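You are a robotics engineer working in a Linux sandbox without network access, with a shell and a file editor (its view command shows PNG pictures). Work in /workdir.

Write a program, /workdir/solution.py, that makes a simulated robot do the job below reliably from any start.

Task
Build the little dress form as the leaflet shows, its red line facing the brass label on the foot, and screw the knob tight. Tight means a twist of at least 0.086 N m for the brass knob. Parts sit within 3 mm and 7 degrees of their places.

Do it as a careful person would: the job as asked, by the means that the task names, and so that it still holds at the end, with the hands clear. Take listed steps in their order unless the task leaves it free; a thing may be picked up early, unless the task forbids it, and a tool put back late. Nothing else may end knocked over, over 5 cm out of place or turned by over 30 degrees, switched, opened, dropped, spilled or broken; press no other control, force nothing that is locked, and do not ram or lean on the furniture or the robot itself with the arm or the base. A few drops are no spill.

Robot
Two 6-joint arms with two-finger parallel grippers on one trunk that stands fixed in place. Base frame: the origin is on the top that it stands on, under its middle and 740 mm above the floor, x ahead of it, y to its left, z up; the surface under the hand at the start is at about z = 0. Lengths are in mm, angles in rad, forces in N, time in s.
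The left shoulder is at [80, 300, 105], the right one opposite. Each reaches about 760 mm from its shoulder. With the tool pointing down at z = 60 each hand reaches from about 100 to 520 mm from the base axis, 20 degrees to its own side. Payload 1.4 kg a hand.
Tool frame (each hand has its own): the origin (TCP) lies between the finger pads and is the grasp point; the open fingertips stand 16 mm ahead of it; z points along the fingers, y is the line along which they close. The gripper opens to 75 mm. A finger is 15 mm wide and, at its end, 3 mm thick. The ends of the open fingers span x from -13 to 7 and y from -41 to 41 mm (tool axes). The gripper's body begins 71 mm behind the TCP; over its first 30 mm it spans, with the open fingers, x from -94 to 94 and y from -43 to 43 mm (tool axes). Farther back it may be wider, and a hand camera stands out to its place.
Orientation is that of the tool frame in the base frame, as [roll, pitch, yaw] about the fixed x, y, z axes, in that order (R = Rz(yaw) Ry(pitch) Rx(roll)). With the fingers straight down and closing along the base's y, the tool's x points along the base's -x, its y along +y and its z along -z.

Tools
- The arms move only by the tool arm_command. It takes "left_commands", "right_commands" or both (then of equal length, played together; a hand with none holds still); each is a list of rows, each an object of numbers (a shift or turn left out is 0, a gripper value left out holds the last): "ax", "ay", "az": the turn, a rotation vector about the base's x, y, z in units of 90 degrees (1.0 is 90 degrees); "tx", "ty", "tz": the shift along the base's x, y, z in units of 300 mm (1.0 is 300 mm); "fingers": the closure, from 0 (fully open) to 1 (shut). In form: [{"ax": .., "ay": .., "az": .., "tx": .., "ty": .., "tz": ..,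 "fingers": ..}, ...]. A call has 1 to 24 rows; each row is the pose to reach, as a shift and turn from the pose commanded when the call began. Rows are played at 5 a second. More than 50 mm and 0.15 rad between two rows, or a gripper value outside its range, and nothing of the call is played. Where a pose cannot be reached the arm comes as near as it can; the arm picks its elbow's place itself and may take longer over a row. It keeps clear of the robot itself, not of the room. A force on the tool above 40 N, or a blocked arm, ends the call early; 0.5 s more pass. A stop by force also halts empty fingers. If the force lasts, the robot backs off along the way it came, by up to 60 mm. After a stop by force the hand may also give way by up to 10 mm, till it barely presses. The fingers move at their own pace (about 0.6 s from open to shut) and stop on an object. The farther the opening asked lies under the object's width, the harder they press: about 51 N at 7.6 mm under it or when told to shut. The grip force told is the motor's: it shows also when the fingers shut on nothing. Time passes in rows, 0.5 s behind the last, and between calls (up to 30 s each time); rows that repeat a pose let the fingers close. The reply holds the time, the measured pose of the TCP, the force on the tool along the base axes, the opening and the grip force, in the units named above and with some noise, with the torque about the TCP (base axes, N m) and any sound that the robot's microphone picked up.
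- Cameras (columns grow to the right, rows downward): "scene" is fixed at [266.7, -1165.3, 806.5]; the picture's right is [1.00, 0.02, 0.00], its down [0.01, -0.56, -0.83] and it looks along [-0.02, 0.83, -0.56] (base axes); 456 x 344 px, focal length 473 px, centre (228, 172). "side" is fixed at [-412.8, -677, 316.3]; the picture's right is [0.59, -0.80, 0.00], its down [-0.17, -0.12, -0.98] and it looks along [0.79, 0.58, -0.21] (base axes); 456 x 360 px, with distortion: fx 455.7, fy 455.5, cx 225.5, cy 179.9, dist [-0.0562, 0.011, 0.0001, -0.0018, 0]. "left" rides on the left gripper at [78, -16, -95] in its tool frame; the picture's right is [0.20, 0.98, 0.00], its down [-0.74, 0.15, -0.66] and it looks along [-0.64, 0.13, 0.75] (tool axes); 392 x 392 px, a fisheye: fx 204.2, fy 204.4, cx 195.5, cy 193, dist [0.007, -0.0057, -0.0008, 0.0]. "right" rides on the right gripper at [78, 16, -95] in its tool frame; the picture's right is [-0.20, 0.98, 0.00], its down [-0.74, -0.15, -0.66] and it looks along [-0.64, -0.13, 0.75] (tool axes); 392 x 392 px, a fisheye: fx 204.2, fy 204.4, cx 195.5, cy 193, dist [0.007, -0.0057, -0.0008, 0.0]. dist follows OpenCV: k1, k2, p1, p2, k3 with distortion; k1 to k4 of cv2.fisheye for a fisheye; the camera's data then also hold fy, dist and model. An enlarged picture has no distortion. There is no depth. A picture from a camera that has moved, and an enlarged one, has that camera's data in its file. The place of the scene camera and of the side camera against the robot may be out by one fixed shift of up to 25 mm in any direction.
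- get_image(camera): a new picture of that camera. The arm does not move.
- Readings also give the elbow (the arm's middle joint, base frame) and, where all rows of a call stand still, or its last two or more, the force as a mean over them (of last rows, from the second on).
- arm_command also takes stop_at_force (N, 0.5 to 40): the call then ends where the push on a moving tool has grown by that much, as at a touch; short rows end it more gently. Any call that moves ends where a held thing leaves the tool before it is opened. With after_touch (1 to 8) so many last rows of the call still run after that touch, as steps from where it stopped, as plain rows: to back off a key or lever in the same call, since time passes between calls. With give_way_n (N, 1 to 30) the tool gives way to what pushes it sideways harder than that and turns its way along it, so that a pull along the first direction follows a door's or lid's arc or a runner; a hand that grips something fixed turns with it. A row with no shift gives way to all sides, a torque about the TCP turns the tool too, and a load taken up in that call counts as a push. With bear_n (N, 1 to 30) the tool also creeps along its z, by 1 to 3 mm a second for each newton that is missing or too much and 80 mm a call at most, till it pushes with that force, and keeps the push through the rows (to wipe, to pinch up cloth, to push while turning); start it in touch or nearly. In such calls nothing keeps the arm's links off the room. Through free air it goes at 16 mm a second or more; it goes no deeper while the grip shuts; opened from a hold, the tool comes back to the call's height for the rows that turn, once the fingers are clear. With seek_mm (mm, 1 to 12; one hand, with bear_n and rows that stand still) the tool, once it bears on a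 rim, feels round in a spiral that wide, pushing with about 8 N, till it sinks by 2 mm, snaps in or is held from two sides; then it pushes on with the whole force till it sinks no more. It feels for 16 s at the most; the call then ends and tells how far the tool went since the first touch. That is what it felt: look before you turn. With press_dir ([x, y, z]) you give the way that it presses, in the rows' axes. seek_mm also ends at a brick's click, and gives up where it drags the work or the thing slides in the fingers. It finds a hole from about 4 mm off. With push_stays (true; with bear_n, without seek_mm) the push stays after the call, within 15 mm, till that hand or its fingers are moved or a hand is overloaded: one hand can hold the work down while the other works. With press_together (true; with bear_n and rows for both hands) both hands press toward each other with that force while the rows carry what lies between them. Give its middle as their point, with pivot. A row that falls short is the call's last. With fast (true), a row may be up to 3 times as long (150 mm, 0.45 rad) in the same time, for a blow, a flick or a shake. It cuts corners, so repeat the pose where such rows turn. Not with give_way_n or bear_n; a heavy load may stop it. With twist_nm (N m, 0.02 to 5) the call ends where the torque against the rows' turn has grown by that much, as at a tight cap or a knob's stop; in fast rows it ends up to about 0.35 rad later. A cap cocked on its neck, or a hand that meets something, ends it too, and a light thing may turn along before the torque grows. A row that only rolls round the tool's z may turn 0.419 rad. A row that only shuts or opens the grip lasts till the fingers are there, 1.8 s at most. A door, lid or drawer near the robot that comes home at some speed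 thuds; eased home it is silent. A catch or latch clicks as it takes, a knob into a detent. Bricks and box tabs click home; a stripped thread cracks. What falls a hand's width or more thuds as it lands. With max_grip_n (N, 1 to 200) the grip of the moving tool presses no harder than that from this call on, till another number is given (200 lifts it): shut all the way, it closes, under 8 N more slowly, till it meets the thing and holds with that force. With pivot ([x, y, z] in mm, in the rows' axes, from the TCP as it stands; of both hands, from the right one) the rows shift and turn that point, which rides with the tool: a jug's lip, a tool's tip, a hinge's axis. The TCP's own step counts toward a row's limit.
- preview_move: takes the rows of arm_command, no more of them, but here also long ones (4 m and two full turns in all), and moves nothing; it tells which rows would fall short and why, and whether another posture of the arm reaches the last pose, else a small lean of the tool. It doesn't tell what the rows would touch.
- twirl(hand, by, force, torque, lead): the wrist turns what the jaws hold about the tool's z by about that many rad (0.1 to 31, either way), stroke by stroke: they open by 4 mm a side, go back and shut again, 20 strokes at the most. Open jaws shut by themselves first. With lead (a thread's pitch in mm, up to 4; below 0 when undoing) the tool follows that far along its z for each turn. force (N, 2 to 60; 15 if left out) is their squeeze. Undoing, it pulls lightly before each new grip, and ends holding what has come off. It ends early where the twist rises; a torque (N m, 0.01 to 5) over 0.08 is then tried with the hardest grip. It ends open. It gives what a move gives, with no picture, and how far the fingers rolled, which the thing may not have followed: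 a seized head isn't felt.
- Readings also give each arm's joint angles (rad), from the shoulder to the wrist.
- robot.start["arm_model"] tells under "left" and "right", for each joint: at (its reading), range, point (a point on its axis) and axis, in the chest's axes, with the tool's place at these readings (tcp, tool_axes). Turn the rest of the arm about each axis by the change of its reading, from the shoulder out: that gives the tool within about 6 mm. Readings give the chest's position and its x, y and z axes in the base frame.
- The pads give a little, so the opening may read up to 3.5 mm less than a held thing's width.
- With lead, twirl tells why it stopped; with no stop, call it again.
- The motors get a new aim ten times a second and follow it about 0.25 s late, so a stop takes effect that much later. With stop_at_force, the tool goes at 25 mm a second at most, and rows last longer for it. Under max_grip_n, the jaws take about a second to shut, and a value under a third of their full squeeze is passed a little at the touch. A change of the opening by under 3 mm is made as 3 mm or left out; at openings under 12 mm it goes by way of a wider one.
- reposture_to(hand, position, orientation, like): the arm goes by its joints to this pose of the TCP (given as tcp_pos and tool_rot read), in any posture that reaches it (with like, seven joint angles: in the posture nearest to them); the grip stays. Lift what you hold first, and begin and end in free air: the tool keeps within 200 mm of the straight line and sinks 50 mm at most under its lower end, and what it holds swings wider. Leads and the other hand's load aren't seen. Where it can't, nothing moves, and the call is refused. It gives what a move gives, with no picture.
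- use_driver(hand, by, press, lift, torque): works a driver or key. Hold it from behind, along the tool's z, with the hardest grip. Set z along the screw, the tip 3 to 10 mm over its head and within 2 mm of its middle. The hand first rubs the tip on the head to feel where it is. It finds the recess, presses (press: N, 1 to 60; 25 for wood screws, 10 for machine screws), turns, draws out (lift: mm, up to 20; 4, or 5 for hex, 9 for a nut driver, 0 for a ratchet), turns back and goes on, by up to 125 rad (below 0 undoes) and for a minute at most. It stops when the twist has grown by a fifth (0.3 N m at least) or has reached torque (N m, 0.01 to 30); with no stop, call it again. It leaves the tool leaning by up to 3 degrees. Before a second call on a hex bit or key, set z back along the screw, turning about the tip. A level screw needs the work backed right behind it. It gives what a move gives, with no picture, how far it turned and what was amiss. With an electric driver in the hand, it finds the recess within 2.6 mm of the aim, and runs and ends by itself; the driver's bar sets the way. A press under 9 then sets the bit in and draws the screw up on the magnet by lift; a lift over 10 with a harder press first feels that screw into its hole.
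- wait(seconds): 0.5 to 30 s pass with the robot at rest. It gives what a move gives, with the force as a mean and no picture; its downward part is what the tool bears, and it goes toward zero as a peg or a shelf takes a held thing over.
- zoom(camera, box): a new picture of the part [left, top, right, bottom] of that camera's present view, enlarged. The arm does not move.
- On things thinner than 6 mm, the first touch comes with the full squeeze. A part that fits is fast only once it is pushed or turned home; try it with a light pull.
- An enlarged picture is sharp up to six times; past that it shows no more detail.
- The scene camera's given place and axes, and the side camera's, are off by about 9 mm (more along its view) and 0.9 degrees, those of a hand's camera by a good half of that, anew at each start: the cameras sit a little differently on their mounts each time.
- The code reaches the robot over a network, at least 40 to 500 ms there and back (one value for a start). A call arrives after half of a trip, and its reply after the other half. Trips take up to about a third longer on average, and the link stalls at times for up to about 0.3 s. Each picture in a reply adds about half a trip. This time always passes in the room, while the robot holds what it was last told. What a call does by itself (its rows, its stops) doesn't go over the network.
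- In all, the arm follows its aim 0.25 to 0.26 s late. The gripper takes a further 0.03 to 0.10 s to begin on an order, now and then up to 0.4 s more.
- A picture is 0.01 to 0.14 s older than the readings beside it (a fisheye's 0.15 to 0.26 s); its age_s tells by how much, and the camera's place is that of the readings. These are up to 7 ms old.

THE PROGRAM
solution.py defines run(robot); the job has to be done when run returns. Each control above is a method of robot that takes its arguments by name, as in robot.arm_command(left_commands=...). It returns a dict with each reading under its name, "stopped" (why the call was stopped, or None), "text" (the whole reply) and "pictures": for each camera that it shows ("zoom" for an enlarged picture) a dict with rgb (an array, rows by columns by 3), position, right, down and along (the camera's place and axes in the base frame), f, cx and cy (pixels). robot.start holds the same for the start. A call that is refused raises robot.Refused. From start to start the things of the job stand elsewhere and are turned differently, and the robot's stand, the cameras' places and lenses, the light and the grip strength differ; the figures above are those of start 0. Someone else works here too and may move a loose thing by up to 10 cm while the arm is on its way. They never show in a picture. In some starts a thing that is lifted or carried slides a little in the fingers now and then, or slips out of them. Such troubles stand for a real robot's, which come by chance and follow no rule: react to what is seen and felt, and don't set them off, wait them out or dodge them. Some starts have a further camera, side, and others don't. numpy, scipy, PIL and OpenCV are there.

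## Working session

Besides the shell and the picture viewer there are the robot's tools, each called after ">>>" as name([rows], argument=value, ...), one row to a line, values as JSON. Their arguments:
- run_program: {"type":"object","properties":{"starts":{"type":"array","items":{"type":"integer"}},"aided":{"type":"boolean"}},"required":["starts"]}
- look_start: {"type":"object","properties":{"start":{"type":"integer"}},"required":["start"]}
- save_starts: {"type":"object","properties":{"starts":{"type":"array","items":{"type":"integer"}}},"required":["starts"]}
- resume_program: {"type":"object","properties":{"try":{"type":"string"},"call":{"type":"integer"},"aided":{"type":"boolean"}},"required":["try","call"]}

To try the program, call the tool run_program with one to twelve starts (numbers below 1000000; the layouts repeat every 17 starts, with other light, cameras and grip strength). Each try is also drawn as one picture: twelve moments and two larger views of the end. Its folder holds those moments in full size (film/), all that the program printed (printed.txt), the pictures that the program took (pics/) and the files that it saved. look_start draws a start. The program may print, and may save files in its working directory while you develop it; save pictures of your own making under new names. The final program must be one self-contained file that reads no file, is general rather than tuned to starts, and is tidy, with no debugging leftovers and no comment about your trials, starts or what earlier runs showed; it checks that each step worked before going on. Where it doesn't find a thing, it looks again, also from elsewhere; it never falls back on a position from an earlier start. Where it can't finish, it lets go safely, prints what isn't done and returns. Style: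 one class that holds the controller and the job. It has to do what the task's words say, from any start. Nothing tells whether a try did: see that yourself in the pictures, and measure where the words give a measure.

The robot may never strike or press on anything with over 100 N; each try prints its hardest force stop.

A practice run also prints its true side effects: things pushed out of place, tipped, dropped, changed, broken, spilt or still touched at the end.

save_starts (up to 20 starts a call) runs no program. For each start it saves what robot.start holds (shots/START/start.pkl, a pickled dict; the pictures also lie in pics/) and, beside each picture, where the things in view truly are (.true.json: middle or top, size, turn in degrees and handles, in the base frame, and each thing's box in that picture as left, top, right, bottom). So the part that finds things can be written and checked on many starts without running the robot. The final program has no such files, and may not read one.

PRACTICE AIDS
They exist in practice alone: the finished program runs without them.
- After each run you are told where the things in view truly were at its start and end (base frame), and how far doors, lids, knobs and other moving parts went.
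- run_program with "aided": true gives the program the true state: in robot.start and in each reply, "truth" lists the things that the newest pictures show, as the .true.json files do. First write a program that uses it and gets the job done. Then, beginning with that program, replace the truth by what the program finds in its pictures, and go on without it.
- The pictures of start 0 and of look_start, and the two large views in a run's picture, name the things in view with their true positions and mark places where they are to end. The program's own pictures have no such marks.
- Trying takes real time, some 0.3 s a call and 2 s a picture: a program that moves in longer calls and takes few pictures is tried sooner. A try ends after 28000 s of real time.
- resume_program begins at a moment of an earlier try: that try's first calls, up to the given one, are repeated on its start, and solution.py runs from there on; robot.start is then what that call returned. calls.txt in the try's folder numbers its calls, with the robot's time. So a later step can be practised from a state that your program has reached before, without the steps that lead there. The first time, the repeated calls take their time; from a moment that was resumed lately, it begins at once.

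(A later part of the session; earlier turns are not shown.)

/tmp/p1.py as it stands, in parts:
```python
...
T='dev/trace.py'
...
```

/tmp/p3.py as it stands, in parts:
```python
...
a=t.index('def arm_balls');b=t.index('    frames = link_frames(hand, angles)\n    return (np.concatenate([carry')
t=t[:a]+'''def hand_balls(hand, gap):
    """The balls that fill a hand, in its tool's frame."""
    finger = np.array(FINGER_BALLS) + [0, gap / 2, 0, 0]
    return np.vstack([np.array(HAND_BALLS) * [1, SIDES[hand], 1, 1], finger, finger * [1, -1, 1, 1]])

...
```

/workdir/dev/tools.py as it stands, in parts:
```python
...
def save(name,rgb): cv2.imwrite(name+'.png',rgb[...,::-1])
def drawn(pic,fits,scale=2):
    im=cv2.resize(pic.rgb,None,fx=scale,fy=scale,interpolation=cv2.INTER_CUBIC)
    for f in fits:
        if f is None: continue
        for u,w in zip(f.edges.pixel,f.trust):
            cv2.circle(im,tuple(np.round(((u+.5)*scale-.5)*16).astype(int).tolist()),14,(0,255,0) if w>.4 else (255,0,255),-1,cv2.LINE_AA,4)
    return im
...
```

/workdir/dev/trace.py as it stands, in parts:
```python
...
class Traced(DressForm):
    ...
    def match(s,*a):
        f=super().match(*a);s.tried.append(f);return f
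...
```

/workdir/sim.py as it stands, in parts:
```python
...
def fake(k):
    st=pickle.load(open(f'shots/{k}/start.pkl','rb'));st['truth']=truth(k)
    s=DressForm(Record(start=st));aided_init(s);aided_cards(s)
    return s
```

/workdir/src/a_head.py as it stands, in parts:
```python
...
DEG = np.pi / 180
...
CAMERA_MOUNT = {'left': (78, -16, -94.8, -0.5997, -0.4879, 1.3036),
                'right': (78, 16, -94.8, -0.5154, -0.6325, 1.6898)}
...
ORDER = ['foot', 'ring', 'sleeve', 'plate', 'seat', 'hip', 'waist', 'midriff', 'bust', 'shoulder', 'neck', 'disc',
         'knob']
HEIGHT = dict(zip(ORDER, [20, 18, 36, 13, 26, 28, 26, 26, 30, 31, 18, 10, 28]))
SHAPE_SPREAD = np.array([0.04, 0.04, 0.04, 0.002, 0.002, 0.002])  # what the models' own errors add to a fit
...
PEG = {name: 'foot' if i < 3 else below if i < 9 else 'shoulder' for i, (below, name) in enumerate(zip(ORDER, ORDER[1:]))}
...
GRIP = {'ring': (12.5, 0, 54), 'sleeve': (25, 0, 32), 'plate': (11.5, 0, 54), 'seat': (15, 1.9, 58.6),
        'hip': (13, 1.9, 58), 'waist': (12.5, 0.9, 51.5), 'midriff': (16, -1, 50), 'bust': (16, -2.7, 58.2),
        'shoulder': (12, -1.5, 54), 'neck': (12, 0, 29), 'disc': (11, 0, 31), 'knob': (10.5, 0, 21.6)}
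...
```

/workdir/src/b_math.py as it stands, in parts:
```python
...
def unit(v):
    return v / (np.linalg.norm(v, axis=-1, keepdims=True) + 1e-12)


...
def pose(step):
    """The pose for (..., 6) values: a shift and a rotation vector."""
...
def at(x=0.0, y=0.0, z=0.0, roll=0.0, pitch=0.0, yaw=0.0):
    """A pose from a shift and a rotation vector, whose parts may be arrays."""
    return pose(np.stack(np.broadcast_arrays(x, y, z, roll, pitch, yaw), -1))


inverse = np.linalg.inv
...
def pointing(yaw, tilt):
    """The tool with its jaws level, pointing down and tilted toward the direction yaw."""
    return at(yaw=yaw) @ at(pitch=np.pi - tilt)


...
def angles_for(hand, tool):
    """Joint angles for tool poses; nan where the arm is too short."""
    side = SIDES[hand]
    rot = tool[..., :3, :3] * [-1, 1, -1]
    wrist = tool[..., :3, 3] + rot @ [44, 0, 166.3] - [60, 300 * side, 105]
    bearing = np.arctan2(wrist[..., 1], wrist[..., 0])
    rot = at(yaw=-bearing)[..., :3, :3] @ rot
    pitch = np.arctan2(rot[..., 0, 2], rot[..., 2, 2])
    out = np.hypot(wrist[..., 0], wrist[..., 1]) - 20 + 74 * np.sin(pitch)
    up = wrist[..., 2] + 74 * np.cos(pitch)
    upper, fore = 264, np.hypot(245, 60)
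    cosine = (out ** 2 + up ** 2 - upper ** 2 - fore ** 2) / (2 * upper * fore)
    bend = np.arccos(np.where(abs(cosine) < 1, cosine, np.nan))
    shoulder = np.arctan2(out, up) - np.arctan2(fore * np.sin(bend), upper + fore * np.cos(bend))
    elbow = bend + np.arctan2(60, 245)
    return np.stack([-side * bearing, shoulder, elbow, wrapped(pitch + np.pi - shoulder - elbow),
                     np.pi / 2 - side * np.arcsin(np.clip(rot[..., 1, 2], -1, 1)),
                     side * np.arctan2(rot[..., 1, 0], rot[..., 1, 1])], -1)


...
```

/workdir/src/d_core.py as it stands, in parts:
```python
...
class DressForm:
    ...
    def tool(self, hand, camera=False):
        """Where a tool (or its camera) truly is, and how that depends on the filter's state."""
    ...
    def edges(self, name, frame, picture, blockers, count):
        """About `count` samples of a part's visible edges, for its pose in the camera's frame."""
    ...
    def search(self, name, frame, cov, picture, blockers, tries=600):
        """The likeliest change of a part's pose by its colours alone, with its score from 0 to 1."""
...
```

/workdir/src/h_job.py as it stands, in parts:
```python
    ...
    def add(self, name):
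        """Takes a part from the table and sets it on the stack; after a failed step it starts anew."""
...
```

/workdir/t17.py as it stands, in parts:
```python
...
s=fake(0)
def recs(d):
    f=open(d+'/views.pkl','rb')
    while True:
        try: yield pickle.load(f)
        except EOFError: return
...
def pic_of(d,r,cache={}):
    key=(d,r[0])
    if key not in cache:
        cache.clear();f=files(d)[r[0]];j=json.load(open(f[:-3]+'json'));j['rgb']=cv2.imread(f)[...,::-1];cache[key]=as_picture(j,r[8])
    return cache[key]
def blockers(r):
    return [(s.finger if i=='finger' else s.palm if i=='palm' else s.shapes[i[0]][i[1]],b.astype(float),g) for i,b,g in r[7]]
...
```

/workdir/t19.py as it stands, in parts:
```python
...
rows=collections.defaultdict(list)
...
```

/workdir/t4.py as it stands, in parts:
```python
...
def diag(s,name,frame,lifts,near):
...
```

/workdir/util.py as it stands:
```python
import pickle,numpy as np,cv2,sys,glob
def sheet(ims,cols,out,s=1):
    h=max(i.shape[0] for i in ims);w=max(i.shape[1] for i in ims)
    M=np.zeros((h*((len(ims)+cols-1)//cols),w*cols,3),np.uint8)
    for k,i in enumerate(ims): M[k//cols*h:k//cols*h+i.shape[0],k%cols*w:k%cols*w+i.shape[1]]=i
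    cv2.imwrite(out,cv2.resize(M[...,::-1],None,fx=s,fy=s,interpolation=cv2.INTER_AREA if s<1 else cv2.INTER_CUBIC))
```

```bash
cd /workdir; W=150 ./lg 49 41 | head -90
```

```text
   784 put_on bust #498
   801  watch True [-0.8   1.78 37.25 -0.01  1.38  1.  ] F [-1.0, 0.3, -2.1]
   801     true foot [ 1.56 -0.01  0.19] yaw true 87.0 belief 87.7 tilt 0 0.1
   801     true waist [ 2.53 -0.58 -0.75] yaw true 88.0 belief 88.0 tilt 0 0.2
   801     true midriff [ 1.97 -0.24 -0.82] yaw true 88.0 belief 88.0 tilt 0 0.1
   801     true bust [ 1.95 -0.85 -0.06] yaw true 83.0 belief 89.0 tilt 1 1.3
   808  press (2, 2)  4.3 [ 0.18  0.32 10.53  0.15 -0.05 -0.  ] F [2.7, -0.4, 0.8]
   808  watch True [-0.42  0.74 10.24  0.22 -0.14  0.02] F [2.7, -0.4, 0.8]
   808     true foot [ 1.56 -0.01  0.19] yaw true 87.0 belief 87.7 tilt 0 0.1
   808     true waist [ 2.49 -0.63 -0.78] yaw true 88.0 belief 88.0 tilt 0 0.2
   808     true midriff [ 1.88 -0.35 -0.87] yaw true 88.0 belief 88.1 tilt 0 0.1
   808     true bust [ 1.75 -0.8  -0.09] yaw true 82.0 belief 88.1 tilt 0 0.3
   819  press (2, 2)  5.4 [-0.14  0.61 12.4   0.02  0.14 -0.06] F [2.7, 0.3, 1.0]
   824  press (2, 2)  4.9 [ 0.37  0.57 11.28  0.54 -0.05 -0.13] F [3.6, -0.5, 1.8]
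   830  watch True [-1.04  1.29 16.88 -0.13 -0.2  -0.03] F [2.7, 0.2, 0.9]
   830     true foot [ 1.57 -0.01  0.19] yaw true 87.0 belief 87.7 tilt 0 0.1
   830     true waist [ 2.47 -0.64 -0.79] yaw true 88.0 belief 88.0 tilt 0 0.2
   830     true midriff [ 1.82 -0.4  -0.89] yaw true 88.0 belief 87.9 tilt 0 0.1
   830     true bust [ 1.35 -1.21 -0.77] yaw true 82.0 belief 87.9 tilt 0 0.3
   835  press (2, 2)  5.0 [ 0.35  1.   11.51  0.36 -0.08  0.03] F [2.9, -0.6, 1.8]
   840  press (2, 2)  4.6 [-0.03  0.72 11.22  0.47 -0.    0.04] F [1.9, -0.1, 1.1]
   847  press (2, 2)  4.7 [-0.39  0.9  11.5   0.43  0.02 -0.05] F [4.1, -0.6, 1.1]
   853  press (2, 2)  5.1 [-0.11 -0.01 12.07  0.13  0.09  0.14] F [3.8, 0.2, 1.5]
   853  watch True [-0.4   0.22 12.42  0.25  0.14  0.12] F [3.8, 0.2, 1.5]
   853     true foot [ 1.57 -0.01  0.19] yaw true 87.0 belief 87.7 tilt 0 0.1
   853     true waist [ 2.45 -0.64 -0.79] yaw true 88.0 belief 88.0 tilt 0 0.2
   853     true midriff [ 1.76 -0.41 -0.89] yaw true 88.0 belief 87.9 tilt 0 0.1
   853     true bust [ 1.1  -0.93 -0.3 ] yaw true 82.0 belief 88.0 tilt 0 0.3
   856  press (3, 2)  3.7 [-0.93  0.78  8.76 -0.31  0.65 -0.  ] F [2.9, -0.7, 2.4]
   857  glide True [-3.2  -1.85  7.92 -0.96  1.21 -0.26] F [-1.0, 0.7, 4.1]
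   857  lower FAILED bust
   860  watch True [-4.66 -1.64 15.48 -1.15  1.17 -0.47] F [0.8, 0.0, -0.5]
   860     true foot [ 1.58 -0.    0.19] yaw true 87.0 belief 87.7 tilt 0 0.1
   860     true waist [ 2.45 -0.64 -0.78] yaw true 87.0 belief 88.0 tilt 0 0.2
   860     true midriff [ 1.73 -1.75 -0.85] yaw true 87.0 belief 88.2 tilt 0 0.1
   860     true bust [ 0.75 -1.33 -0.37] yaw true 81.0 belief 87.7 tilt 2 1.5
   877  watch True [-0.46 -0.54 17.3   0.05 -0.12 -0.33] F [2.7, -1.6, 1.4]
   877     true foot [ 1.58 -0.    0.19] yaw true 87.0 belief 87.7 tilt 0 0.1
   877     true waist [ 2.45 -0.63 -0.79] yaw true 87.0 belief 88.0 tilt 0 0.2
   877     true midriff [ 1.9  -1.58 -0.89] yaw true 87.0 belief 88.1 tilt 0 0.2
   877     true bust [ 1.51 -1.87 -1.18] yaw true 82.0 belief 87.7 tilt 0 0.3
   884  press (2, 2)  4.4 [-0.06  0.05 12.7   0.07 -0.16  0.13] F [3.2, -1.5, 1.5]
   884  watch True [-0.11 -0.24 12.75  0.18 -0.16  0.62] F [3.2, -1.5, 1.5]
   884     true foot [1.58 0.   0.19] yaw true 87.0 belief 87.7 tilt 0 0.1
   884     true waist [ 2.46 -0.63 -0.79] yaw true 87.0 belief 88.0 tilt 0 0.2
   884     true midriff [ 1.99 -1.52 -0.88] yaw true 87.0 belief 87.8 tilt 0 0.1
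   884     true bust [ 0.9  -1.23 -0.62] yaw true 82.0 belief 88.5 tilt 0 0.3
   886  press (3, 2)  4.1 [-1.09  0.57  8.68 -0.38  0.52  0.41] F [3.0, -0.9, 1.8]
   888  glide True [-3.48 -0.71  8.06 -0.92  1.24 -0.47] F [0.2, 0.2, 1.4]
   888  lower FAILED bust
   890  watch True [-3.2   0.88 15.14 -0.87  1.06 -0.1 ] F [0.0, -0.1, -0.5]
   890     true foot [1.58 0.   0.19] yaw true 87.0 belief 87.7 tilt 0 0.1
   890     true waist [ 2.46 -0.63 -0.78] yaw true 87.0 belief 88.0 tilt 0 0.2
   890     true midriff [ 1.77 -1.57 -0.74] yaw true 87.0 belief 87.2 tilt 0 0.0
   890     true bust [ 0.26 -1.7  -0.92] yaw true 81.0 belief 87.1 tilt 1 1.3
   899  press (2, 2)  6.5 [-0.11  0.81 10.67  0.34 -0.16 -0.26] F [2.2, -1.1, 1.2]
   906  press (2, 2)  4.4 [ 0.32  0.13 11.04  0.41  0.12  0.13] F [3.7, -0.7, 0.3]
   906  watch True [ 0.51 -0.15 11.06  0.66  0.32  0.16] F [3.7, -0.7, 0.3]
   906     true foot [1.59 0.01 0.19] yaw true 87.0 belief 87.7 tilt 0 0.1
   906     true waist [ 2.46 -0.62 -0.78] yaw true 87.0 belief 88.0 tilt 0 0.2
   906     true midriff [ 1.81 -1.4  -0.84] yaw true 87.0 belief 87.5 tilt 0 0.1
   906     true bust [ 0.67 -1.84  0.12] yaw true 81.0 belief 87.6 tilt 0 0.6
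   910  press (3, 2)  3.3 [-0.96 -0.42  7.81 -0.27  0.95  0.02] F [3.4, 0.7, 1.9]
   911  glide True [-1.76 -1.7   7.51 -0.65  1.11 -0.05] F [1.6, -0.2, 5.0]
   913  glide True [-0.78 -0.71  7.05 -0.97  0.95  2.35] F [3.2, -0.3, 2.9]
   916  glide True [-3.28 -0.8   6.27 -0.66  1.26 -2.5 ] F [-2.7, 1.8, -0.5]
   917  press (2, 2)  5.9 [-1.4   1.09  0.61  0.1   0.77 -2.77] F [0.8, 0.1, 1.6]
   918  glide False [] F [1.1, -0.2, 0.6]
   918  glide False [] F [1.1, -0.2, 0.6]
   918  glide False [] F [1.1, -0.2, 0.6]
   919  seated True [-0.11 -0.4  -0.29  0.06 -0.35  0.79]
   919 end #619
```

```bash
cd /workdir; cat sim.py | head -40; cat > t20.py <<'E'
exec(open('t17.py').read().split("if __name__")[0])
d=sys.argv[1];name=sys.argv[2];seen=set();ims=[]
for r in recs(d):
    if r[1]!=name or (r[0],name) in seen or not int(sys.argv[3])<=r[0]<=int(sys.argv[4]): continue
    seen.add((r[0],name));pic=pic_of(d,r);B=blockers(r);frame=r[5]@pose(r[11]);out=[]
    for dy in (-9,-6,-3,0,3,6,9):
        f0=frame@at(yaw=dy*DEG);cov=np.diag(np.square([2,2,1,.02,.02,1e-4]));best=None
        for st in [np.zeros(6)]+[s.search(name,f0,cov,pic,B)[0] for _ in range(2)]:
            f=s.match(name,f0,cov,pic,B,st)
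            if f and (best is None or f.trust.mean()>best.trust.mean()): best=f
        out.append('%.2f/%.2f'%(best.quality,best.trust.mean()))
        if dy in(-6,0) and len(ims)<4 and r[4]: ims.append(drawn(pic,[best]))
    cov=np.diag(np.square([3,3,3,.1,.1,.1]));f=s.match(name,frame,cov,pic,B,np.zeros(6))
    sd=np.sqrt(np.diag(np.linalg.inv(f.information+np.linalg.inv(cov))))
    print(r[0],r[3][0],'held' if r[4] else '',' '.join(out),'free yaw %.1f sd %.2f prior sd %.2f'%(f.change[5]/DEG,sd[5]/DEG,np.sqrt(r[6][5,5])/DEG))
from util import sheet
sheet(ims,2,'v/a.png',.66)
E
python t20.py runs/048_start41 bust 480 520
```

```text
import pickle,json,glob,sys,time
exec(''.join(open(f).read() for f in sorted(glob.glob('src/[a-z]_*.py'))));exec(open('dev/tools.py').read())
def truth(k):
    T={}
    for f in glob.glob(f'shots/{k}/pics/*.true.json'):
        for t in json.load(open(f))['things']: T[t['name']]=t
    return list(T.values())
def fake(k):
    st=pickle.load(open(f'shots/{k}/start.pkl','rb'));st['truth']=truth(k)
    s=DressForm(Record(start=st));aided_init(s);aided_cards(s)
    return s
483 l  0.77/0.66 0.80/0.70 0.90/0.75 0.96/0.85 0.88/0.74 0.79/0.68 0.78/0.66 free yaw 0.1 sd 0.26 prior sd 1.91
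490 l  0.82/0.68 0.86/0.74 0.92/0.81 0.96/0.84 0.95/0.82 0.91/0.78 0.82/0.72 free yaw 0.4 sd 0.55 prior sd 0.70
493 l  0.77/0.66 0.86/0.72 0.90/0.75 0.88/0.76 0.90/0.77 0.90/0.77 0.90/0.77 free yaw 4.9 sd 0.71 prior sd 0.77
497 l held 0.92/0.78 0.94/0.79 0.95/0.80 0.98/0.82 0.98/0.83 0.98/0.83 0.97/0.82 free yaw 2.1 sd 0.79 prior sd 2.10
503 l held 0.94/0.82 0.97/0.84 0.95/0.83 0.98/0.84 0.96/0.83 0.98/0.84 0.97/0.82 free yaw 1.1 sd 0.79 prior sd 1.41
505 l held 0.96/0.83 0.97/0.84 0.96/0.83 0.98/0.85 0.97/0.84 0.97/0.84 0.97/0.83 free yaw 0.8 sd 1.12 prior sd 0.77
506 r held 0.99/0.88 0.99/0.88 0.99/0.88 0.99/0.88 0.99/0.88 0.99/0.88 0.99/0.88 free yaw -2.5 sd 2.59 prior sd 0.65
510 l held 0.95/0.83 0.97/0.84 0.98/0.83 0.97/0.85 0.98/0.84 0.98/0.84 0.96/0.83 free yaw -5.3 sd 1.00 prior sd 0.52
511 r held 0.99/0.86 0.99/0.85 0.99/0.86 0.99/0.85 0.99/0.84 1.00/0.86 0.99/0.84 free yaw -2.0 sd 4.00 prior sd 0.47
517 l held 0.95/0.84 0.99/0.85 0.99/0.84 0.98/0.85 0.98/0.85 0.98/0.85 0.98/0.84 free yaw -4.8 sd 1.01 prior sd 0.95
518 r held 0.98/0.87 0.99/0.88 0.99/0.88 0.99/0.87 0.98/0.87 0.99/0.88 0.99/0.88 free yaw -1.6 sd 2.51 prior sd 0.91
```

```bash
cd /workdir; cat > t21.py <<'E'
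exec(open('t17.py').read().split("if __name__")[0])
d=sys.argv[1];name=sys.argv[2];seen=set();ims=[]
for r in recs(d):
    if r[1]!=name or (r[0],name) in seen or str(r[0]) not in sys.argv[3:]: continue
    seen.add((r[0],name));pic=pic_of(d,r);B=blockers(r);frame=r[5]@pose(r[11]);out=[]
    for dy in (0,-6):
        f0=frame@at(yaw=dy*DEG);cov=np.diag(np.square([2,2,1,.02,.02,1e-4]))
        f=s.match(name,f0,cov,pic,B,np.zeros(6));print(r[0],dy,f.change*[1,1,1,57,57,57],inverse(f0)[:3,3])
        lo=(f.edges.pixel.min(0)*3-20).astype(int).clip(0);hi=(f.edges.pixel.max(0)*3+20).astype(int)
        im=drawn(pic,[f],3)[lo[1]:hi[1],lo[0]:hi[0]];k=560/max(im.shape[:2]);ims.append(cv2.resize(im,None,fx=k,fy=k,interpolation=cv2.INTER_AREA))
o=np.zeros((560*(len(ims)//2),1120,3),np.uint8)
for i,im in enumerate(ims): o[560*(i//2):,560*(i%2):][:im.shape[0],:im.shape[1]]=im
save('v/a',o)
E
python t21.py runs/048_start41 bust 497 510
```

```text
497 0 [0.01 0.01 0.06 0.04 0.1  0.  ] [127.49  11.25  30.18]
497 -6 [-0.21  0.74  0.03 -0.2   0.13 -0.  ] [125.62  24.51  30.18]
510 0 [-0.34 -0.03 -0.12 -0.02  0.18  0.  ] [126.83   6.41  32.76]
510 -6 [-0.59  0.71 -0.25 -0.19  0.05  0.  ] [125.46  19.63  32.76]
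```

View /workdir/v/a.png

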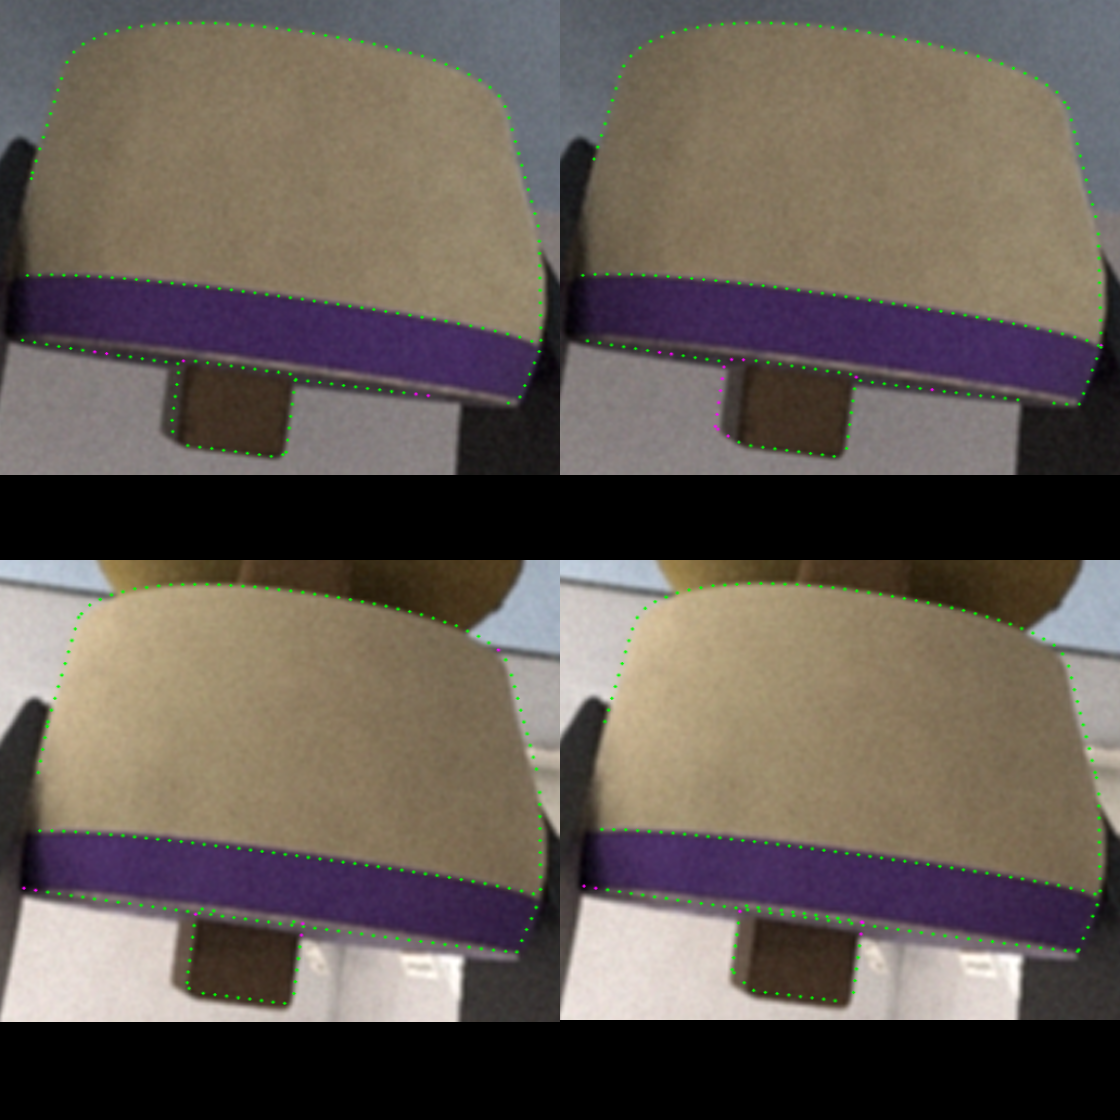

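```bash
cd /workdir; cat > t22.py <<'E'
exec(open('sim.py').read())
s=fake(0)
pic=Record(lens=None,focal=np.array([900.,900]),centre=np.array([196.,196]),size=np.array([392,392]))
def info(name,world,cam,others,f):
    pic.focal=np.array([f,f*1.]);frame=inverse(cam)@world
    B=[(so,inverse(inverse(cam)@w),g) for so,w,g in others]
    e=s.edges(name,frame,pic,B,260)
    if e is None: return np.zeros((6,6))
    I=e.jacobian.T@e.jacobian*.8/(2*1.1**2)
    return inverse(np.eye(6)+I*SHAPE_SPREAD**2)@I
def look(eye,target):
    z=unit(target-eye);x=unit(np.cross(z,[0,0,1.]));T=np.eye(4);T[:3,:3]=np.c_[x,np.cross(z,x),z];T[:3,3]=eye;return T
for name,tilt in (('bust',45),('bust',33),('waist',33),('shoulder',39),('hip',33)):
  peg=PEG[name];z,y,w=GRIP[name];gap=11.5
  P=at(z=-HEIGHT[peg]);H=at(z=gap);tool=H@at(y=y,z=z)@pointing(0,tilt*DEG)@at(z=-9)
  hand=[(s.finger,tool@at(y=sd*w/2)@np.diag([1,sd,1,1]),1.2) for sd in(1,-1)]+[(s.palm,tool,1.2)]
  oH=hand+[(so,P,.3) for so in s.shapes[peg]];oP=hand+[(so,H,.3) for so in s.shapes[name]]
  def both(eye):
    cam=look(eye,np.array([0,0,8.]));f=392/125*np.linalg.norm(eye)
    return info(name,H,cam,oH,f),info(peg,P,cam,oP,f)
  e0=(tool@pose(CAMERA_MOUNT['left']))[:3,3];I0=both(e0);print(name,tilt,e0)
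  for el in (0,8,16,24,32,42):
    out=[]
    for az in (-90,-45,45,65,90,115,135):
        eye=200*np.array([np.cos(el*DEG)*np.cos(az*DEG),np.cos(el*DEG)*np.sin(az*DEG),np.sin(el*DEG)])
        I=both(eye);C=[inverse(a+b+np.diag(1/np.square([3,3,3,.05,.05,.1]))) for a,b in zip(I0,I)]
        out.append('%3.0f %3.0f %.1f/%.1f'%(100*np.sqrt(C[0][0,0]+C[1][0,0]),100*np.sqrt(C[0][1,1]+C[1][1,1]),np.sqrt(C[0][5,5])/DEG,np.sqrt(C[1][5,5])/DEG))
    print('%3d'%el,' | '.join(out))
E
python t22.py
```

```text
bust 45 [-128.55  -18.7    45.74]
  0  13  14 0.3/0.3 |  19  12 0.4/0.3 |  19  17 0.5/0.5 |  15  17 0.6/0.8 |  13  17 0.6/0.8 |  15  14 0.5/0.7 |  16  14 0.5/0.5
  8  13  14 0.3/0.3 |  19  12 0.4/0.3 |  19  17 0.5/0.5 |  15  18 0.6/0.7 |  13  17 0.6/0.7 |  15  15 0.5/0.6 |  17  14 0.5/0.5
 16  13  15 0.4/0.3 |  19  13 0.4/0.3 |  19  17 0.5/0.5 |  15  18 0.6/0.7 |  14  17 0.6/0.7 |  15  15 0.5/0.6 |  17  14 0.5/0.5
 24  14  15 0.4/0.3 |  19  13 0.4/0.3 |  19  16 0.5/0.5 |  16  18 0.6/0.6 |  13  16 0.6/0.7 |  15  15 0.5/0.6 |  17  14 0.5/0.5
 32  13  14 0.4/0.3 |  18  13 0.4/0.3 |  18  15 0.4/0.5 |  16  16 0.5/0.6 |  13  16 0.5/0.6 |  15  14 0.4/0.6 |  16  13 0.4/0.4
 42  14  14 0.4/0.3 |  17  13 0.4/0.4 |  17  14 0.4/0.5 |  15  15 0.4/0.6 |  14  15 0.4/0.6 |  15  13 0.4/0.5 |  16  14 0.5/0.4
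bust 33 [-121.95  -18.7    72.07]
  0  12  14 0.3/0.3 |  18  12 0.4/0.3 |  18  16 0.4/0.5 |  14  17 0.5/0.8 |  13  18 0.5/0.8 |  14  15 0.4/0.7 |  15  13 0.4/0.5
  8  13  14 0.3/0.3 |  17  12 0.3/0.3 |  18  16 0.4/0.5 |  15  18 0.5/0.8 |  13  17 0.5/0.7 |  14  15 0.4/0.6 |  16  13 0.4/0.5
 16  13  14 0.3/0.3 |  17  12 0.4/0.3 |  18  15 0.4/0.5 |  15  17 0.5/0.7 |  13  17 0.5/0.7 |  14  15 0.4/0.6 |  16  14 0.4/0.5
 24  14  14 0.3/0.3 |  18  13 0.4/0.3 |  18  15 0.4/0.5 |  15  17 0.4/0.7 |  14  17 0.5/0.7 |  15  15 0.4/0.6 |  17  14 0.4/0.5
 32  14  14 0.4/0.3 |  17  13 0.4/0.3 |  17  15 0.4/0.5 |  15  16 0.4/0.7 |  14  16 0.4/0.7 |  15  15 0.4/0.6 |  17  14 0.4/0.4
 42  14  14 0.3/0.3 |  17  13 0.3/0.3 |  17  14 0.4/0.5 |  15  15 0.4/0.6 |  14  15 0.4/0.6 |  15  14 0.3/0.5 |  17  14 0.4/0.4
waist 33 [-121.95  -15.1    68.57]
  0  11  11 0.3/0.2 |  16  10 0.4/0.2 |  17  13 0.4/0.3 |  13  14 0.4/0.4 |  12  13 0.4/0.4 |  12  12 0.4/0.4 |  14  11 0.4/0.3
  8  11  12 0.3/0.2 |  16  10 0.4/0.2 |  17  13 0.4/0.3 |  14  14 0.4/0.4 |  12  14 0.4/0.4 |  12  12 0.4/0.3 |  14  11 0.4/0.3
 16  12  12 0.3/0.2 |  16  10 0.4/0.2 |  17  13 0.4/0.3 |  14  14 0.4/0.4 |  12  14 0.4/0.4 |  13  12 0.4/0.3 |  15  11 0.4/0.3
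 24  11  12 0.3/0.2 |  16  11 0.4/0.2 |  17  12 0.4/0.3 |  14  14 0.4/0.4 |  10  13 0.4/0.4 |  11  12 0.3/0.3 |  15  11 0.4/0.3
 32  10  12 0.3/0.2 |  16  10 0.3/0.2 |  17  12 0.3/0.3 |  14  13 0.4/0.4 |  11  13 0.4/0.4 |  11  11 0.3/0.3 |  15  11 0.4/0.3
 42  11  12 0.3/0.2 |  15  10 0.3/0.2 |  15  11 0.3/0.3 |  14  12 0.3/0.3 |  11  12 0.3/0.4 |  11  11 0.3/0.3 |  14  11 0.4/0.3
shoulder 39 [-125.94  -17.5    55.08]
  0  11  13 0.2/0.2 |  18  12 0.3/0.3 |  19  16 0.3/0.6 |  13  17 0.3/0.7 |  12  16 0.4/0.7 |  13  14 0.3/0.6 |  14  12 0.2/0.5
  8  11  14 0.2/0.2 |  19  12 0.3/0.3 |  20  16 0.3/0.5 |  13  17 0.3/0.7 |  12  16 0.4/0.6 |  13  14 0.3/0.5 |  15  13 0.2/0.5
 16  12  14 0.2/0.2 |  19  12 0.3/0.3 |  20  17 0.3/0.5 |  14  17 0.3/0.6 |  12  16 0.4/0.6 |  13  14 0.3/0.5 |  15  13 0.2/0.4
 24  13  14 0.3/0.2 |  21  13 0.4/0.3 |  20  16 0.3/0.5 |  15  17 0.3/0.6 |  13  16 0.4/0.6 |  14  14 0.3/0.5 |  16  13 0.2/0.4
 32  13  14 0.3/0.2 |  20  13 0.3/0.3 |  20  16 0.3/0.4 |  15  17 0.3/0.6 |  14  16 0.4/0.6 |  14  14 0.2/0.5 |  17  13 0.2/0.4
 42  14  14 0.3/0.2 |  19  13 0.3/0.3 |  19  15 0.3/0.4 |  15  16 0.3/0.5 |  15  15 0.3/0.6 |  15  14 0.2/0.5 |  16  14 0.3/0.4
hip 33 [-121.95  -14.1    69.07]
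  0  11  13 0.3/0.2 |  15  12 0.3/0.2 |  16  14 0.3/0.4 |  13  16 0.4/0.5 |  12  16 0.4/0.5 |  12  13 0.3/0.4 |  13  12 0.3/0.3
  8  11  13 0.3/0.2 |  15  11 0.3/0.2 |  16  14 0.3/0.4 |  13  16 0.4/0.5 |  12  16 0.4/0.5 |  12  14 0.3/0.4 |  14  12 0.3/0.3
 16  11  13 0.3/0.2 |  16  12 0.3/0.2 |  16  14 0.3/0.3 |  13  16 0.4/0.4 |  12  16 0.4/0.5 |  13  13 0.3/0.4 |  15  13 0.3/0.3
 24  12  13 0.3/0.2 |  16  12 0.3/0.2 |  16  14 0.3/0.3 |  13  15 0.3/0.4 |  12  16 0.4/0.5 |  13  13 0.3/0.4 |  15  12 0.3/0.3
 32  12  13 0.3/0.2 |  16  12 0.3/0.2 |  15  13 0.3/0.3 |  14  15 0.3/0.4 |  12  14 0.3/0.4 |  14  13 0.3/0.3 |  15  12 0.3/0.3
 42  12  13 0.3/0.2 |  15  11 0.3/0.2 |  15  12 0.3/0.3 |  14  14 0.3/0.4 |  13  14 0.3/0.4 |  13  12 0.2/0.3 |  15  13 0.3/0.3
```

```bash
cd /workdir; cat > t23.py <<'E'
import sys;sys.argv=['',"038","048","045"];__name__='x'
exec(open('t19.py').read())
tip={'ring':63,'sleeve':45,'plate':9,'neck':39.5,'disc':21.5,'knob':11.5}
T=collections.defaultdict(lambda:[0,0,0,0])
for n,r in rows.items():
    for x in r:
        if x[0] in('038_start32','038_start40'): continue
        h=x[5][2]-tip.get(n,9.05);k=(n in('ring','sleeve','neck','disc','knob'),np.floor(h*2)/2 if h>-4.5 else -9)
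        T[k][3 if not x[2] else min(2,x[3])]+=1
        if h>-2.5 and n!='bust': print(n,x[0],x[1],x[2],x[3],'%.1f'%h,np.round(x[4],1)[[0,1,2,5]],np.round(x[5],1)[[0,1]],x[6] and np.round(x[6],1)[[0,1,2,5]])
for k in sorted(T): print(k,T[k])
E
python t23.py
```

```text
ring 038_start25 l33 False 1 -1.4 [ 0.2 -0.5 68.7 -0.2] [ 0.2 -0.5] None
ring 038_start25 l33 True 1 -2.0 [-0.3 -0.2 66.6 -0.2] [-0.8  0. ] [ 0.2 -0.4 -0.2  0.6]
ring 038_start26 r27 True 1 -1.6 [ 0.5  0.2 66.6 -0.1] [ 0.6 -0.3] [ 0.2 -0.6 -0.1 -0.4]
ring 038_start28 r33 True 1 -1.3 [ 0.3 -0.  67.3 -0.3] [ 0.  -0.1] [-0.1 -0.1 -0.2  0.1]
ring 038_start31 r33 True 1 -1.0 [ 0.4  0.2 66.3  0.2] [0.1 0.4] [-0.  -0.1 -0.4  0.4]
ring 045_start28 l39 True 1 -1.8 [-0.1  0.  66.7 -0. ] [0.1 0.4] [-0.1 -0.2 -0.1  0.2]
ring 045_start40 r30 True 1 -0.9 [ 0.2  0.5 66.3 -0.1] [-0.1  0.6] [ 0.2  0.3 -0.2  1.3]
ring 048_start41 l33 True 1 -1.4 [ 0.6  0.3 66.4  0.5] [ 0.1 -0.5] [ 0.3  0.2 -0.1 -0.2]
ring 048_start42 r33 True 1 -2.3 [ 0.   0.1 67.1 -0.2] [0.1 0.3] [-0.4  0.2 -0.1  0.1]
ring 048_start43 r21 True 1 -1.6 [ 0.3 -0.6 64.9 -0.1] [ 1.3 -1.1] [ 0.4 -0.6 -0.1  1.1]
ring 048_start44 r33 True 1 -1.8 [-0.2 -0.3 66.7  1. ] [-0.5 -0.8] [-0.2 -0.3 -0.2  1.5]
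sleeve 038_start31 r33 False 1 -0.9 [ 0.6 -0.5 45.8  0.2] [ 0.4 -1.1] None
sleeve 038_start31 r33 False 1 -1.8 [ 0.8  0.2 45.  -0.3] [ 2.2 -0.7] None
sleeve 038_start31 r33 False 1 -1.1 [ 0.6 -0.2 46.4 -0.6] [ 0.9 -1. ] None
sleeve 038_start31 r33 False 1 -1.0 [-0.2 -0.9 50.3 -0. ] [ 0.3 -1.1] None
sleeve 038_start31 r33 False 1 -1.2 [ 0.3 -0.4 47.2  0. ] [ 0.8 -1.4] None
sleeve 038_start35 r33 True 1 -1.2 [ 0.6  0.5 49.9 -0. ] [0.8 0.2] [-0.1 -0.6 -0.2  0. ]
sleeve 045_start28 l33 True 1 -1.4 [-0.1 -0.1 49.5 -0.1] [0.6 0.4] [ 0.5 -0.1 -0.2 -0.2]
sleeve 045_start40 r45 False 1 -1.4 [-0.2 -0.6 47.  -0.1] [ 0.1 -0.3] None
sleeve 045_start40 r45 True 1 -2.4 [-0.2 -0.3 47.4  0. ] [-0. -0.] [-0.5  0.2  0.  -0.7]
sleeve 048_start41 r39 True 1 -1.6 [ 0.4 -0.4 48.2 -0.1] [ 0.9 -0.2] [ 0.4 -0.  -0.3  0.5]
sleeve 048_start49 l33 True 1 -2.4 [-0.7  0.3 50.  -0.2] [-0.5  0.2] [ 0.  -0.4 -0.  -0.1]
sleeve 048_start50 l33 True 1 -0.8 [-0.4  0.6 45.7 -0.2] [0.4 0.5] [-0.1  0.5 -0.2 -0.2]
plate 038_start28 r33 True 1 -1.8 [-0.5  0.2  9.4 -0.1] [-0.6  0.4] [-0.3  0.2 -0.1 -0.2]
plate 038_start30 l33 True 1 -0.1 [ 0.  -0.3 13.  -0. ] [-0.1  0.6] [ 0.1  0.3 -0.2  0. ]
plate 038_start36 l33 True 1 -1.3 [-0.5 -0.3 11.4 -0.1] [-0.8 -0.4] [ 0.  -0.2  0.1  0.5]
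plate 045_start32 r33 True 2 -0.6 [0.6 0.4 9.9 0.1] [0.7 1.1] [-0.1 -0.2  0.   2.4]
plate 045_start40 r33 True 1 -0.9 [ 0.2  0.1 11.7  0.1] [-0.6  0.1] [ 0.2 -0.   0.1 -0. ]
plate 048_start42 l45 True 1 -1.2 [ 0.5  0.3 13.2 -0.1] [0.4 0.3] [-0.1  0.4 -0.1  0.3]
plate 048_start47 l33 True 1 -0.7 [ 0.6  0.1 13.5 -0. ] [ 0.4 -1.1] [ 0.2 -0.5 -0.  -0.1]
plate 048_start49 r33 True 3 -0.6 [ 0.6  0.2 11.2 -0. ] [0.4 0.3] [ 0.2 -0.3  0.  -2.3]
seat 038_start17 l33 True 2 -1.5 [ 0.8 -0.  11.   0.2] [ 0.7 -0.3] [ 0.1 -0.6 -0.2 -0.5]
seat 038_start26 l33 True 2 -0.9 [ 0.6 -0.3 14.1 -0.1] [0.5 0.4] [-0.2 -0.3  0.1 -0.7]
seat 038_start30 l3 True 1 -0.5 [-0.4 -0.  12.8 -0.1] [-0.7  1.2] [-0.6  0.2 -0.1 -0.2]
seat 038_start35 l3 True 1 -1.5 [-0.1  0.4 13.8 -0.1] [-0.5  0.1] [-0.4  0.2 -0.   0.1]
seat 045_start28 r33 True 3 -1.5 [ 0.2  0.2 14.9  0.1] [0.6 0.4] [ 0.2  0.4  0.  -1.8]
seat 045_start32 l39 True 1 -2.0 [ 0.4  0.4 12.2 -0.1] [0.5 0.4] [0.4 0.2 0.  0. ]
seat 045_start40 l33 True 1 -0.1 [ 0.2  0.4 14.1 -0.5] [-0.4  0. ] [-0.2  0.2  0.2 -0.6]
seat 048_start44 l3 True 2 0.7 [-0.   0.1 13.9 -0.1] [ 0.3 -0.3] [ 0.   0.2 -0.  -0.1]
seat 048_start45 r33 True 1 -1.6 [-0.7 -0.  12.7  0.1] [-1.1 -0.3] [-0.3 -0.4  0.2  0.2]
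seat 048_start47 l9 True 2 -1.9 [-0.2 -0.5 11.8 -0.1] [-0.2 -0.1] [ 0.4 -0.  -0.1 -0.3]
hip 038_start26 r15 True 1 -1.5 [-0.2 -0.4 13.1  0.4] [ 0.1 -0.4] [ 0.3 -0.4 -0.2 -0.2]
hip 038_start31 r39 True 5 -0.1 [0.5 0.1 9.2 0.1] [ 1.2 -0.3] [ 0.   0.1 -0.2 -0.3]
hip 038_start33 l3 True 1 -1.6 [ 0.4  0.4 14.  -0.1] [-0.1  0.4] [ 0.4 -0.2  0.1 -0.1]
hip 045_start33 l15 True 1 -1.3 [ 0.4 -0.  12.9  0.1] [-0.3 -0.5] [-0.  -0.1 -0.1  0.1]
hip 048_start42 l39 True 2 -1.5 [ 0.4  0.4 13.4 -0.1] [0.8 0.2] [ 0.2 -0.  -0.1 -1.4]
hip 048_start44 r33 True 1 -1.7 [-0.4  0.2 11.8  0.2] [-0.3  0.4] [-0.2  0.3 -0.  -0.4]
hip 048_start45 r33 True 1 -1.5 [-0.4 -0.3 12.1 -0.1] [-1.2  0. ] [-0.3 -0.5 -0.1  0.5]
hip 048_start47 l33 True 1 -1.2 [-0.4  0.2 10.8 -0.1] [-0.4  0.3] [-0.4 -0.2  0.1 -0.1]
hip 048_start49 l9 True 2 -0.6 [ 0.5 -0.2 13.6 -0.1] [ 0.1 -0.1] [-0.3  0.2  0.1 -0. ]
hip 048_start50 l33 True 1 -1.7 [ 0.1  0.3 12.4  0.4] [0.3 0.3] [ 0.1 -0.2  0.1  0.8]
hip 048_start52 r33 True 1 -1.6 [-0.2 -0.  10.1 -0.1] [-0.4  0. ] [ 0.2  0.2 -0.1  0.6]
waist 038_start22 l33 True 2 -1.9 [ 0.5  0.1 12.6 -0. ] [0.2 0.1] [ 0.   0.1 -0.3  1.7]
waist 038_start25 r39 False 5 -0.6 [ 0.3  0.2 15.7  0.1] [-0.   0.4] None
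waist 038_start25 r39 True 2 -0.9 [ 0.4 -0.3  9.2  0.2] [0.2 0.2] [-0.1 -0.   0.2  0.6]
waist 038_start31 r45 False 1 -1.0 [ 0.5 -0.2 13.1  0.2] [ 1.  -0.5] None
waist 038_start31 r45 False 4 0.2 [ 0.7  0.1 14.8  0.2] [0.4 0.7] None
waist 038_start31 r45 False 2 -0.9 [-0.2  0.1  9.9 -0.2] [ 0.6 -0.3] None
waist 038_start31 r45 True 5 -0.6 [-0.2  0.2 12.6  0.1] [ 0.5 -0.5] [-0.   0.5 -0.1  0.2]
waist 038_start36 l21 True 1 -1.7 [-0.2  0.1 13.   0.1] [-0.2  0.3] [ 0.5 -0.2  0.2 -0.1]
waist 045_start32 l33 True 1 -2.3 [ 0.2  0.2 12.8  0. ] [0.4 0.1] [-0.1  0.   0.2 -0.1]
waist 048_start42 r45 True 2 -1.3 [ 0.5  0.1 12.3  0.9] [ 0.7 -0.6] [0.  0.2 0.  2.8]
waist 048_start48 r45 True 2 -0.9 [ 0.4  0.3 10.7  1. ] [0.7 0. ] [0.1 0.4 0.  3.1]
midriff 038_start22 l39 True 1 -2.5 [ 0.2 -0.5 11.4 -0. ] [ 0.1 -0.8] [ 0.3 -0.5 -0.2  0.2]
midriff 038_start25 l33 True 1 -1.8 [ 0.5  0.5 12.7  0.3] [0.  0.6] [-0.   0.5  0.1  0.3]
midriff 048_start44 r39 True 1 -2.3 [ 0.4 -0.5 12.3 -0.2] [ 0.4 -0.4] [0.4 0.2 0.  0.2]
midriff 048_start45 r33 True 1 -1.5 [-0.7  0.3 12.4  0. ] [-0.1 -0.1] [-0.4 -0.5  0.   0.2]
midriff 048_start48 r45 True 3 -0.7 [ 0.4 -0.4 11.1  0.5] [ 0.1 -0.8] [-0.5 -0.3  0.   0.7]
midriff 048_start52 r33 True 3 -1.7 [-0.5 -0.3  9.9 -0.2] [-1.  -0.6] [-0.1  0.1  0.1 -0.5]
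shoulder 038_start17 r33 True 2 -2.3 [ 0.4 -0.1 11.4 -0.1] [0.5 0.1] [-0.3 -0.   0.1  2. ]
shoulder 038_start22 l45 True 1 -0.2 [ 0.1 -0.3 11.2  0.1] [ 0.4 -0.1] [-0.5 -0.2  0.1  0.2]
shoulder 048_start41 r45 True 2 -1.3 [0.2 0.6 9.3 0.4] [ 1.2 -0.1] [ 0.2  0.3 -0.   1.8]
shoulder 048_start46 r33 True 2 -1.3 [ 0.1 -0.2 13.3  0.1] [ 0.3 -0.8] [ 0.2 -0.4 -0.1 -0.7]
shoulder 048_start51 r33 True 2 -2.1 [-0.2  0.6 12.8 -0.2] [-0. -0.] [0.  0.4 0.  0.3]
neck 038_start22 r45 True 1 -1.6 [ 0.4 -0.1 43.6  0.1] [ 0.4 -0.1] [-0.1 -0.2  0.2  0.1]
neck 048_start44 r45 True 1 -2.3 [ 0.2 -0.6 43.8  0.2] [-0.6 -0.1] [-0.3  0.2 -0.4 -0.1]
neck 048_start50 l39 True 1 -1.1 [ 0.2  0.5 42.3 -0.2] [-0.   1.2] [-0.1 -0.6  0.1 -0.2]
disc 038_start22 r45 False 1 1.5 [ 0.4 -0.6 26.5  0.2] [ 0.5 -0.4] None
disc 038_start25 l45 True 1 -2.3 [ 0.2 -0.4 25.7 -0.2] [ 0.1 -0.2] [ 0.4 -0.   0.2  0.5]
knob 038_start26 l57 False 1 1.3 [-0.8  0.  17.2 -0.5] [-0.7 -0.4] None
(False, -9) [61, 4, 1, 0]
(False, np.float64(-4.5)) [13, 7, 1, 0]
(False, np.float64(-4.0)) [0, 17, 1, 0]
(False, np.float64(-3.5)) [0, 6, 0, 0]
(False, np.float64(-3.0)) [0, 5, 2, 0]
(False, np.float64(-2.5)) [0, 3, 2, 0]
(False, np.float64(-2.0)) [0, 12, 4, 1]
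(False, np.float64(-1.5)) [0, 7, 6, 3]
(False, np.float64(-1.0)) [0, 2, 8, 3]
(False, np.float64(-0.5)) [0, 4, 2, 5]
(False, np.float64(0.0)) [0, 0, 0, 2]
(False, np.float64(0.5)) [0, 0, 1, 0]
(True, -9) [55, 0, 0, 0]
(True, np.float64(-4.5)) [10, 11, 1, 0]
(True, np.float64(-4.0)) [0, 11, 0, 1]
(True, np.float64(-3.5)) [0, 7, 0, 1]
(True, np.float64(-3.0)) [0, 2, 0, 1]
(True, np.float64(-2.5)) [0, 5, 0, 0]
(True, np.float64(-2.0)) [0, 7, 0, 1]
(True, np.float64(-1.5)) [0, 5, 0, 4]
(True, np.float64(-1.0)) [0, 3, 0, 2]
(True, np.float64(1.0)) [0, 0, 0, 2]
```

```bash
cd /workdir; cat > t24.py <<'E'
exec(open('t17.py').read().split("if __name__")[0])
out=[]
for k in (41,42,43,44,45,46,47,48):
    d='runs/048_start%d'%k;seen=set()
    for r in recs(d):
        n=r[2] or r[1]
        if (r[0],n) in seen or r[10]<.7 or r[0]<60: continue
        seen.add((r[0],n));eye=inverse(r[5])[:3,3];u=np.r_[unit(eye),0,0,0];psd=np.sqrt(u@r[6]@u)
        if psd>1.0 or (n in('knob','disc','neck') and r[0]>1000 and r[0]%4): continue
        try: pic=pic_of(d,r)
        except KeyError: continue
        cov=r[6]+np.outer(u,u)*36+np.diag(np.square([.5,.5,.5,.005,.005,.01]))
        f=s.match(n,r[5],cov,pic,blockers(r),r[11])
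        if f is None: continue
        C=np.linalg.inv(f.information+np.linalg.inv(cov));ext=np.sqrt(np.linalg.eigvalsh(np.cov(f.edges.pixel.T)).sum())/pic.focal[0]
        out.append((k,r[0],n,r[4],np.linalg.norm(eye),psd,f.change@u,np.sqrt(u@C@u),ext,pic.focal[0],f.share,f.quality))
pickle.dump(out,open('depth.pkl','wb'))
for n in ORDER+['stud']:
  for held in (False,True):
    o=np.array([x[4:] for x in out if x[2]==n and x[3]==held])
    if len(o)>4: print('%9s %d n%4d dist %3.0f prior %.2f resid mean %5.2f sd %.2f  own sd %.2f  resid*ext mean %.3f sd %.3f'%(n,held,len(o),np.median(o[:,0]),np.median(o[:,1]),o[:,2].mean(),o[:,2].std(),np.median(o[:,3]),(o[:,2]*o[:,4]).mean(),(o[:,2]*o[:,4]).std()))
E
time python t24.py
```

```text
     foot 0 n 211 dist 198 prior 0.56 resid mean  0.67 sd 1.27  own sd 0.54  resid*ext mean 0.187 sd 0.339
     ring 0 n  20 dist 152 prior 0.77 resid mean  0.75 sd 0.97  own sd 0.25  resid*ext mean 0.109 sd 0.145
     ring 1 n  54 dist 141 prior 0.41 resid mean  0.28 sd 1.74  own sd 0.29  resid*ext mean 0.026 sd 0.155
   sleeve 0 n  24 dist 156 prior 0.73 resid mean  0.49 sd 1.14  own sd 0.14  resid*ext mean 0.054 sd 0.148
   sleeve 1 n  51 dist 146 prior 0.58 resid mean  0.10 sd 0.30  own sd 0.17  resid*ext mean 0.018 sd 0.055
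    plate 0 n 106 dist 173 prior 0.59 resid mean  0.76 sd 1.28  own sd 0.63  resid*ext mean 0.137 sd 0.218
    plate 1 n  63 dist 144 prior 0.56 resid mean  0.31 sd 0.86  own sd 0.31  resid*ext mean 0.090 sd 0.240
     seat 0 n 110 dist 166 prior 0.60 resid mean  0.38 sd 0.72  own sd 0.47  resid*ext mean 0.094 sd 0.154
     seat 1 n  51 dist 141 prior 0.29 resid mean  0.09 sd 0.54  own sd 0.28  resid*ext mean 0.035 sd 0.132
      hip 0 n 100 dist 171 prior 0.60 resid mean  0.45 sd 1.46  own sd 0.42  resid*ext mean 0.103 sd 0.301
      hip 1 n  62 dist 140 prior 0.59 resid mean  0.24 sd 0.61  own sd 0.29  resid*ext mean 0.101 sd 0.318
    waist 0 n 111 dist 163 prior 0.60 resid mean  0.52 sd 1.09  own sd 0.44  resid*ext mean 0.107 sd 0.219
    waist 1 n  54 dist 138 prior 0.64 resid mean  0.16 sd 0.57  own sd 0.34  resid*ext mean 0.019 sd 0.127
  midriff 0 n 135 dist 175 prior 0.60 resid mean  0.82 sd 1.15  own sd 0.56  resid*ext mean 0.153 sd 0.199
  midriff 1 n  56 dist 141 prior 0.61 resid mean  0.29 sd 0.77  own sd 0.35  resid*ext mean 0.090 sd 0.247
     bust 0 n 111 dist 172 prior 0.62 resid mean  0.03 sd 1.14  own sd 0.66  resid*ext mean 0.011 sd 0.231
     bust 1 n  93 dist 143 prior 0.60 resid mean -0.08 sd 0.54  own sd 0.28  resid*ext mean -0.018 sd 0.207
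 shoulder 0 n 215 dist 164 prior 0.63 resid mean -0.30 sd 1.32  own sd 0.62  resid*ext mean -0.089 sd 0.318
 shoulder 1 n  59 dist 141 prior 0.62 resid mean  0.07 sd 0.41  own sd 0.54  resid*ext mean 0.023 sd 0.131
     neck 0 n 317 dist 132 prior 0.68 resid mean  0.12 sd 0.48  own sd 0.51  resid*ext mean 0.016 sd 0.066
     neck 1 n  48 dist 131 prior 0.61 resid mean  0.04 sd 0.53  own sd 0.56  resid*ext mean 0.003 sd 0.097
     disc 0 n 322 dist 132 prior 0.79 resid mean -0.09 sd 1.00  own sd 0.38  resid*ext mean -0.019 sd 0.137
     disc 1 n  53 dist 135 prior 0.61 resid mean -0.30 sd 1.90  own sd 0.59  resid*ext mean -0.025 sd 0.237
     knob 0 n 289 dist 134 prior 0.66 resid mean  0.27 sd 1.85  own sd 0.71  resid*ext mean 0.033 sd 0.168
     knob 1 n  72 dist 132 prior 0.62 resid mean  0.35 sd 2.53  own sd 0.68  resid*ext mean 0.041 sd 0.271
     stud 0 n 129 dist 164 prior 0.39 resid mean  0.45 sd 3.53  own sd 1.27  resid*ext mean 0.034 sd 0.229
real	1m0.704s
user	0m58.584s
sys	0m0.610s
```

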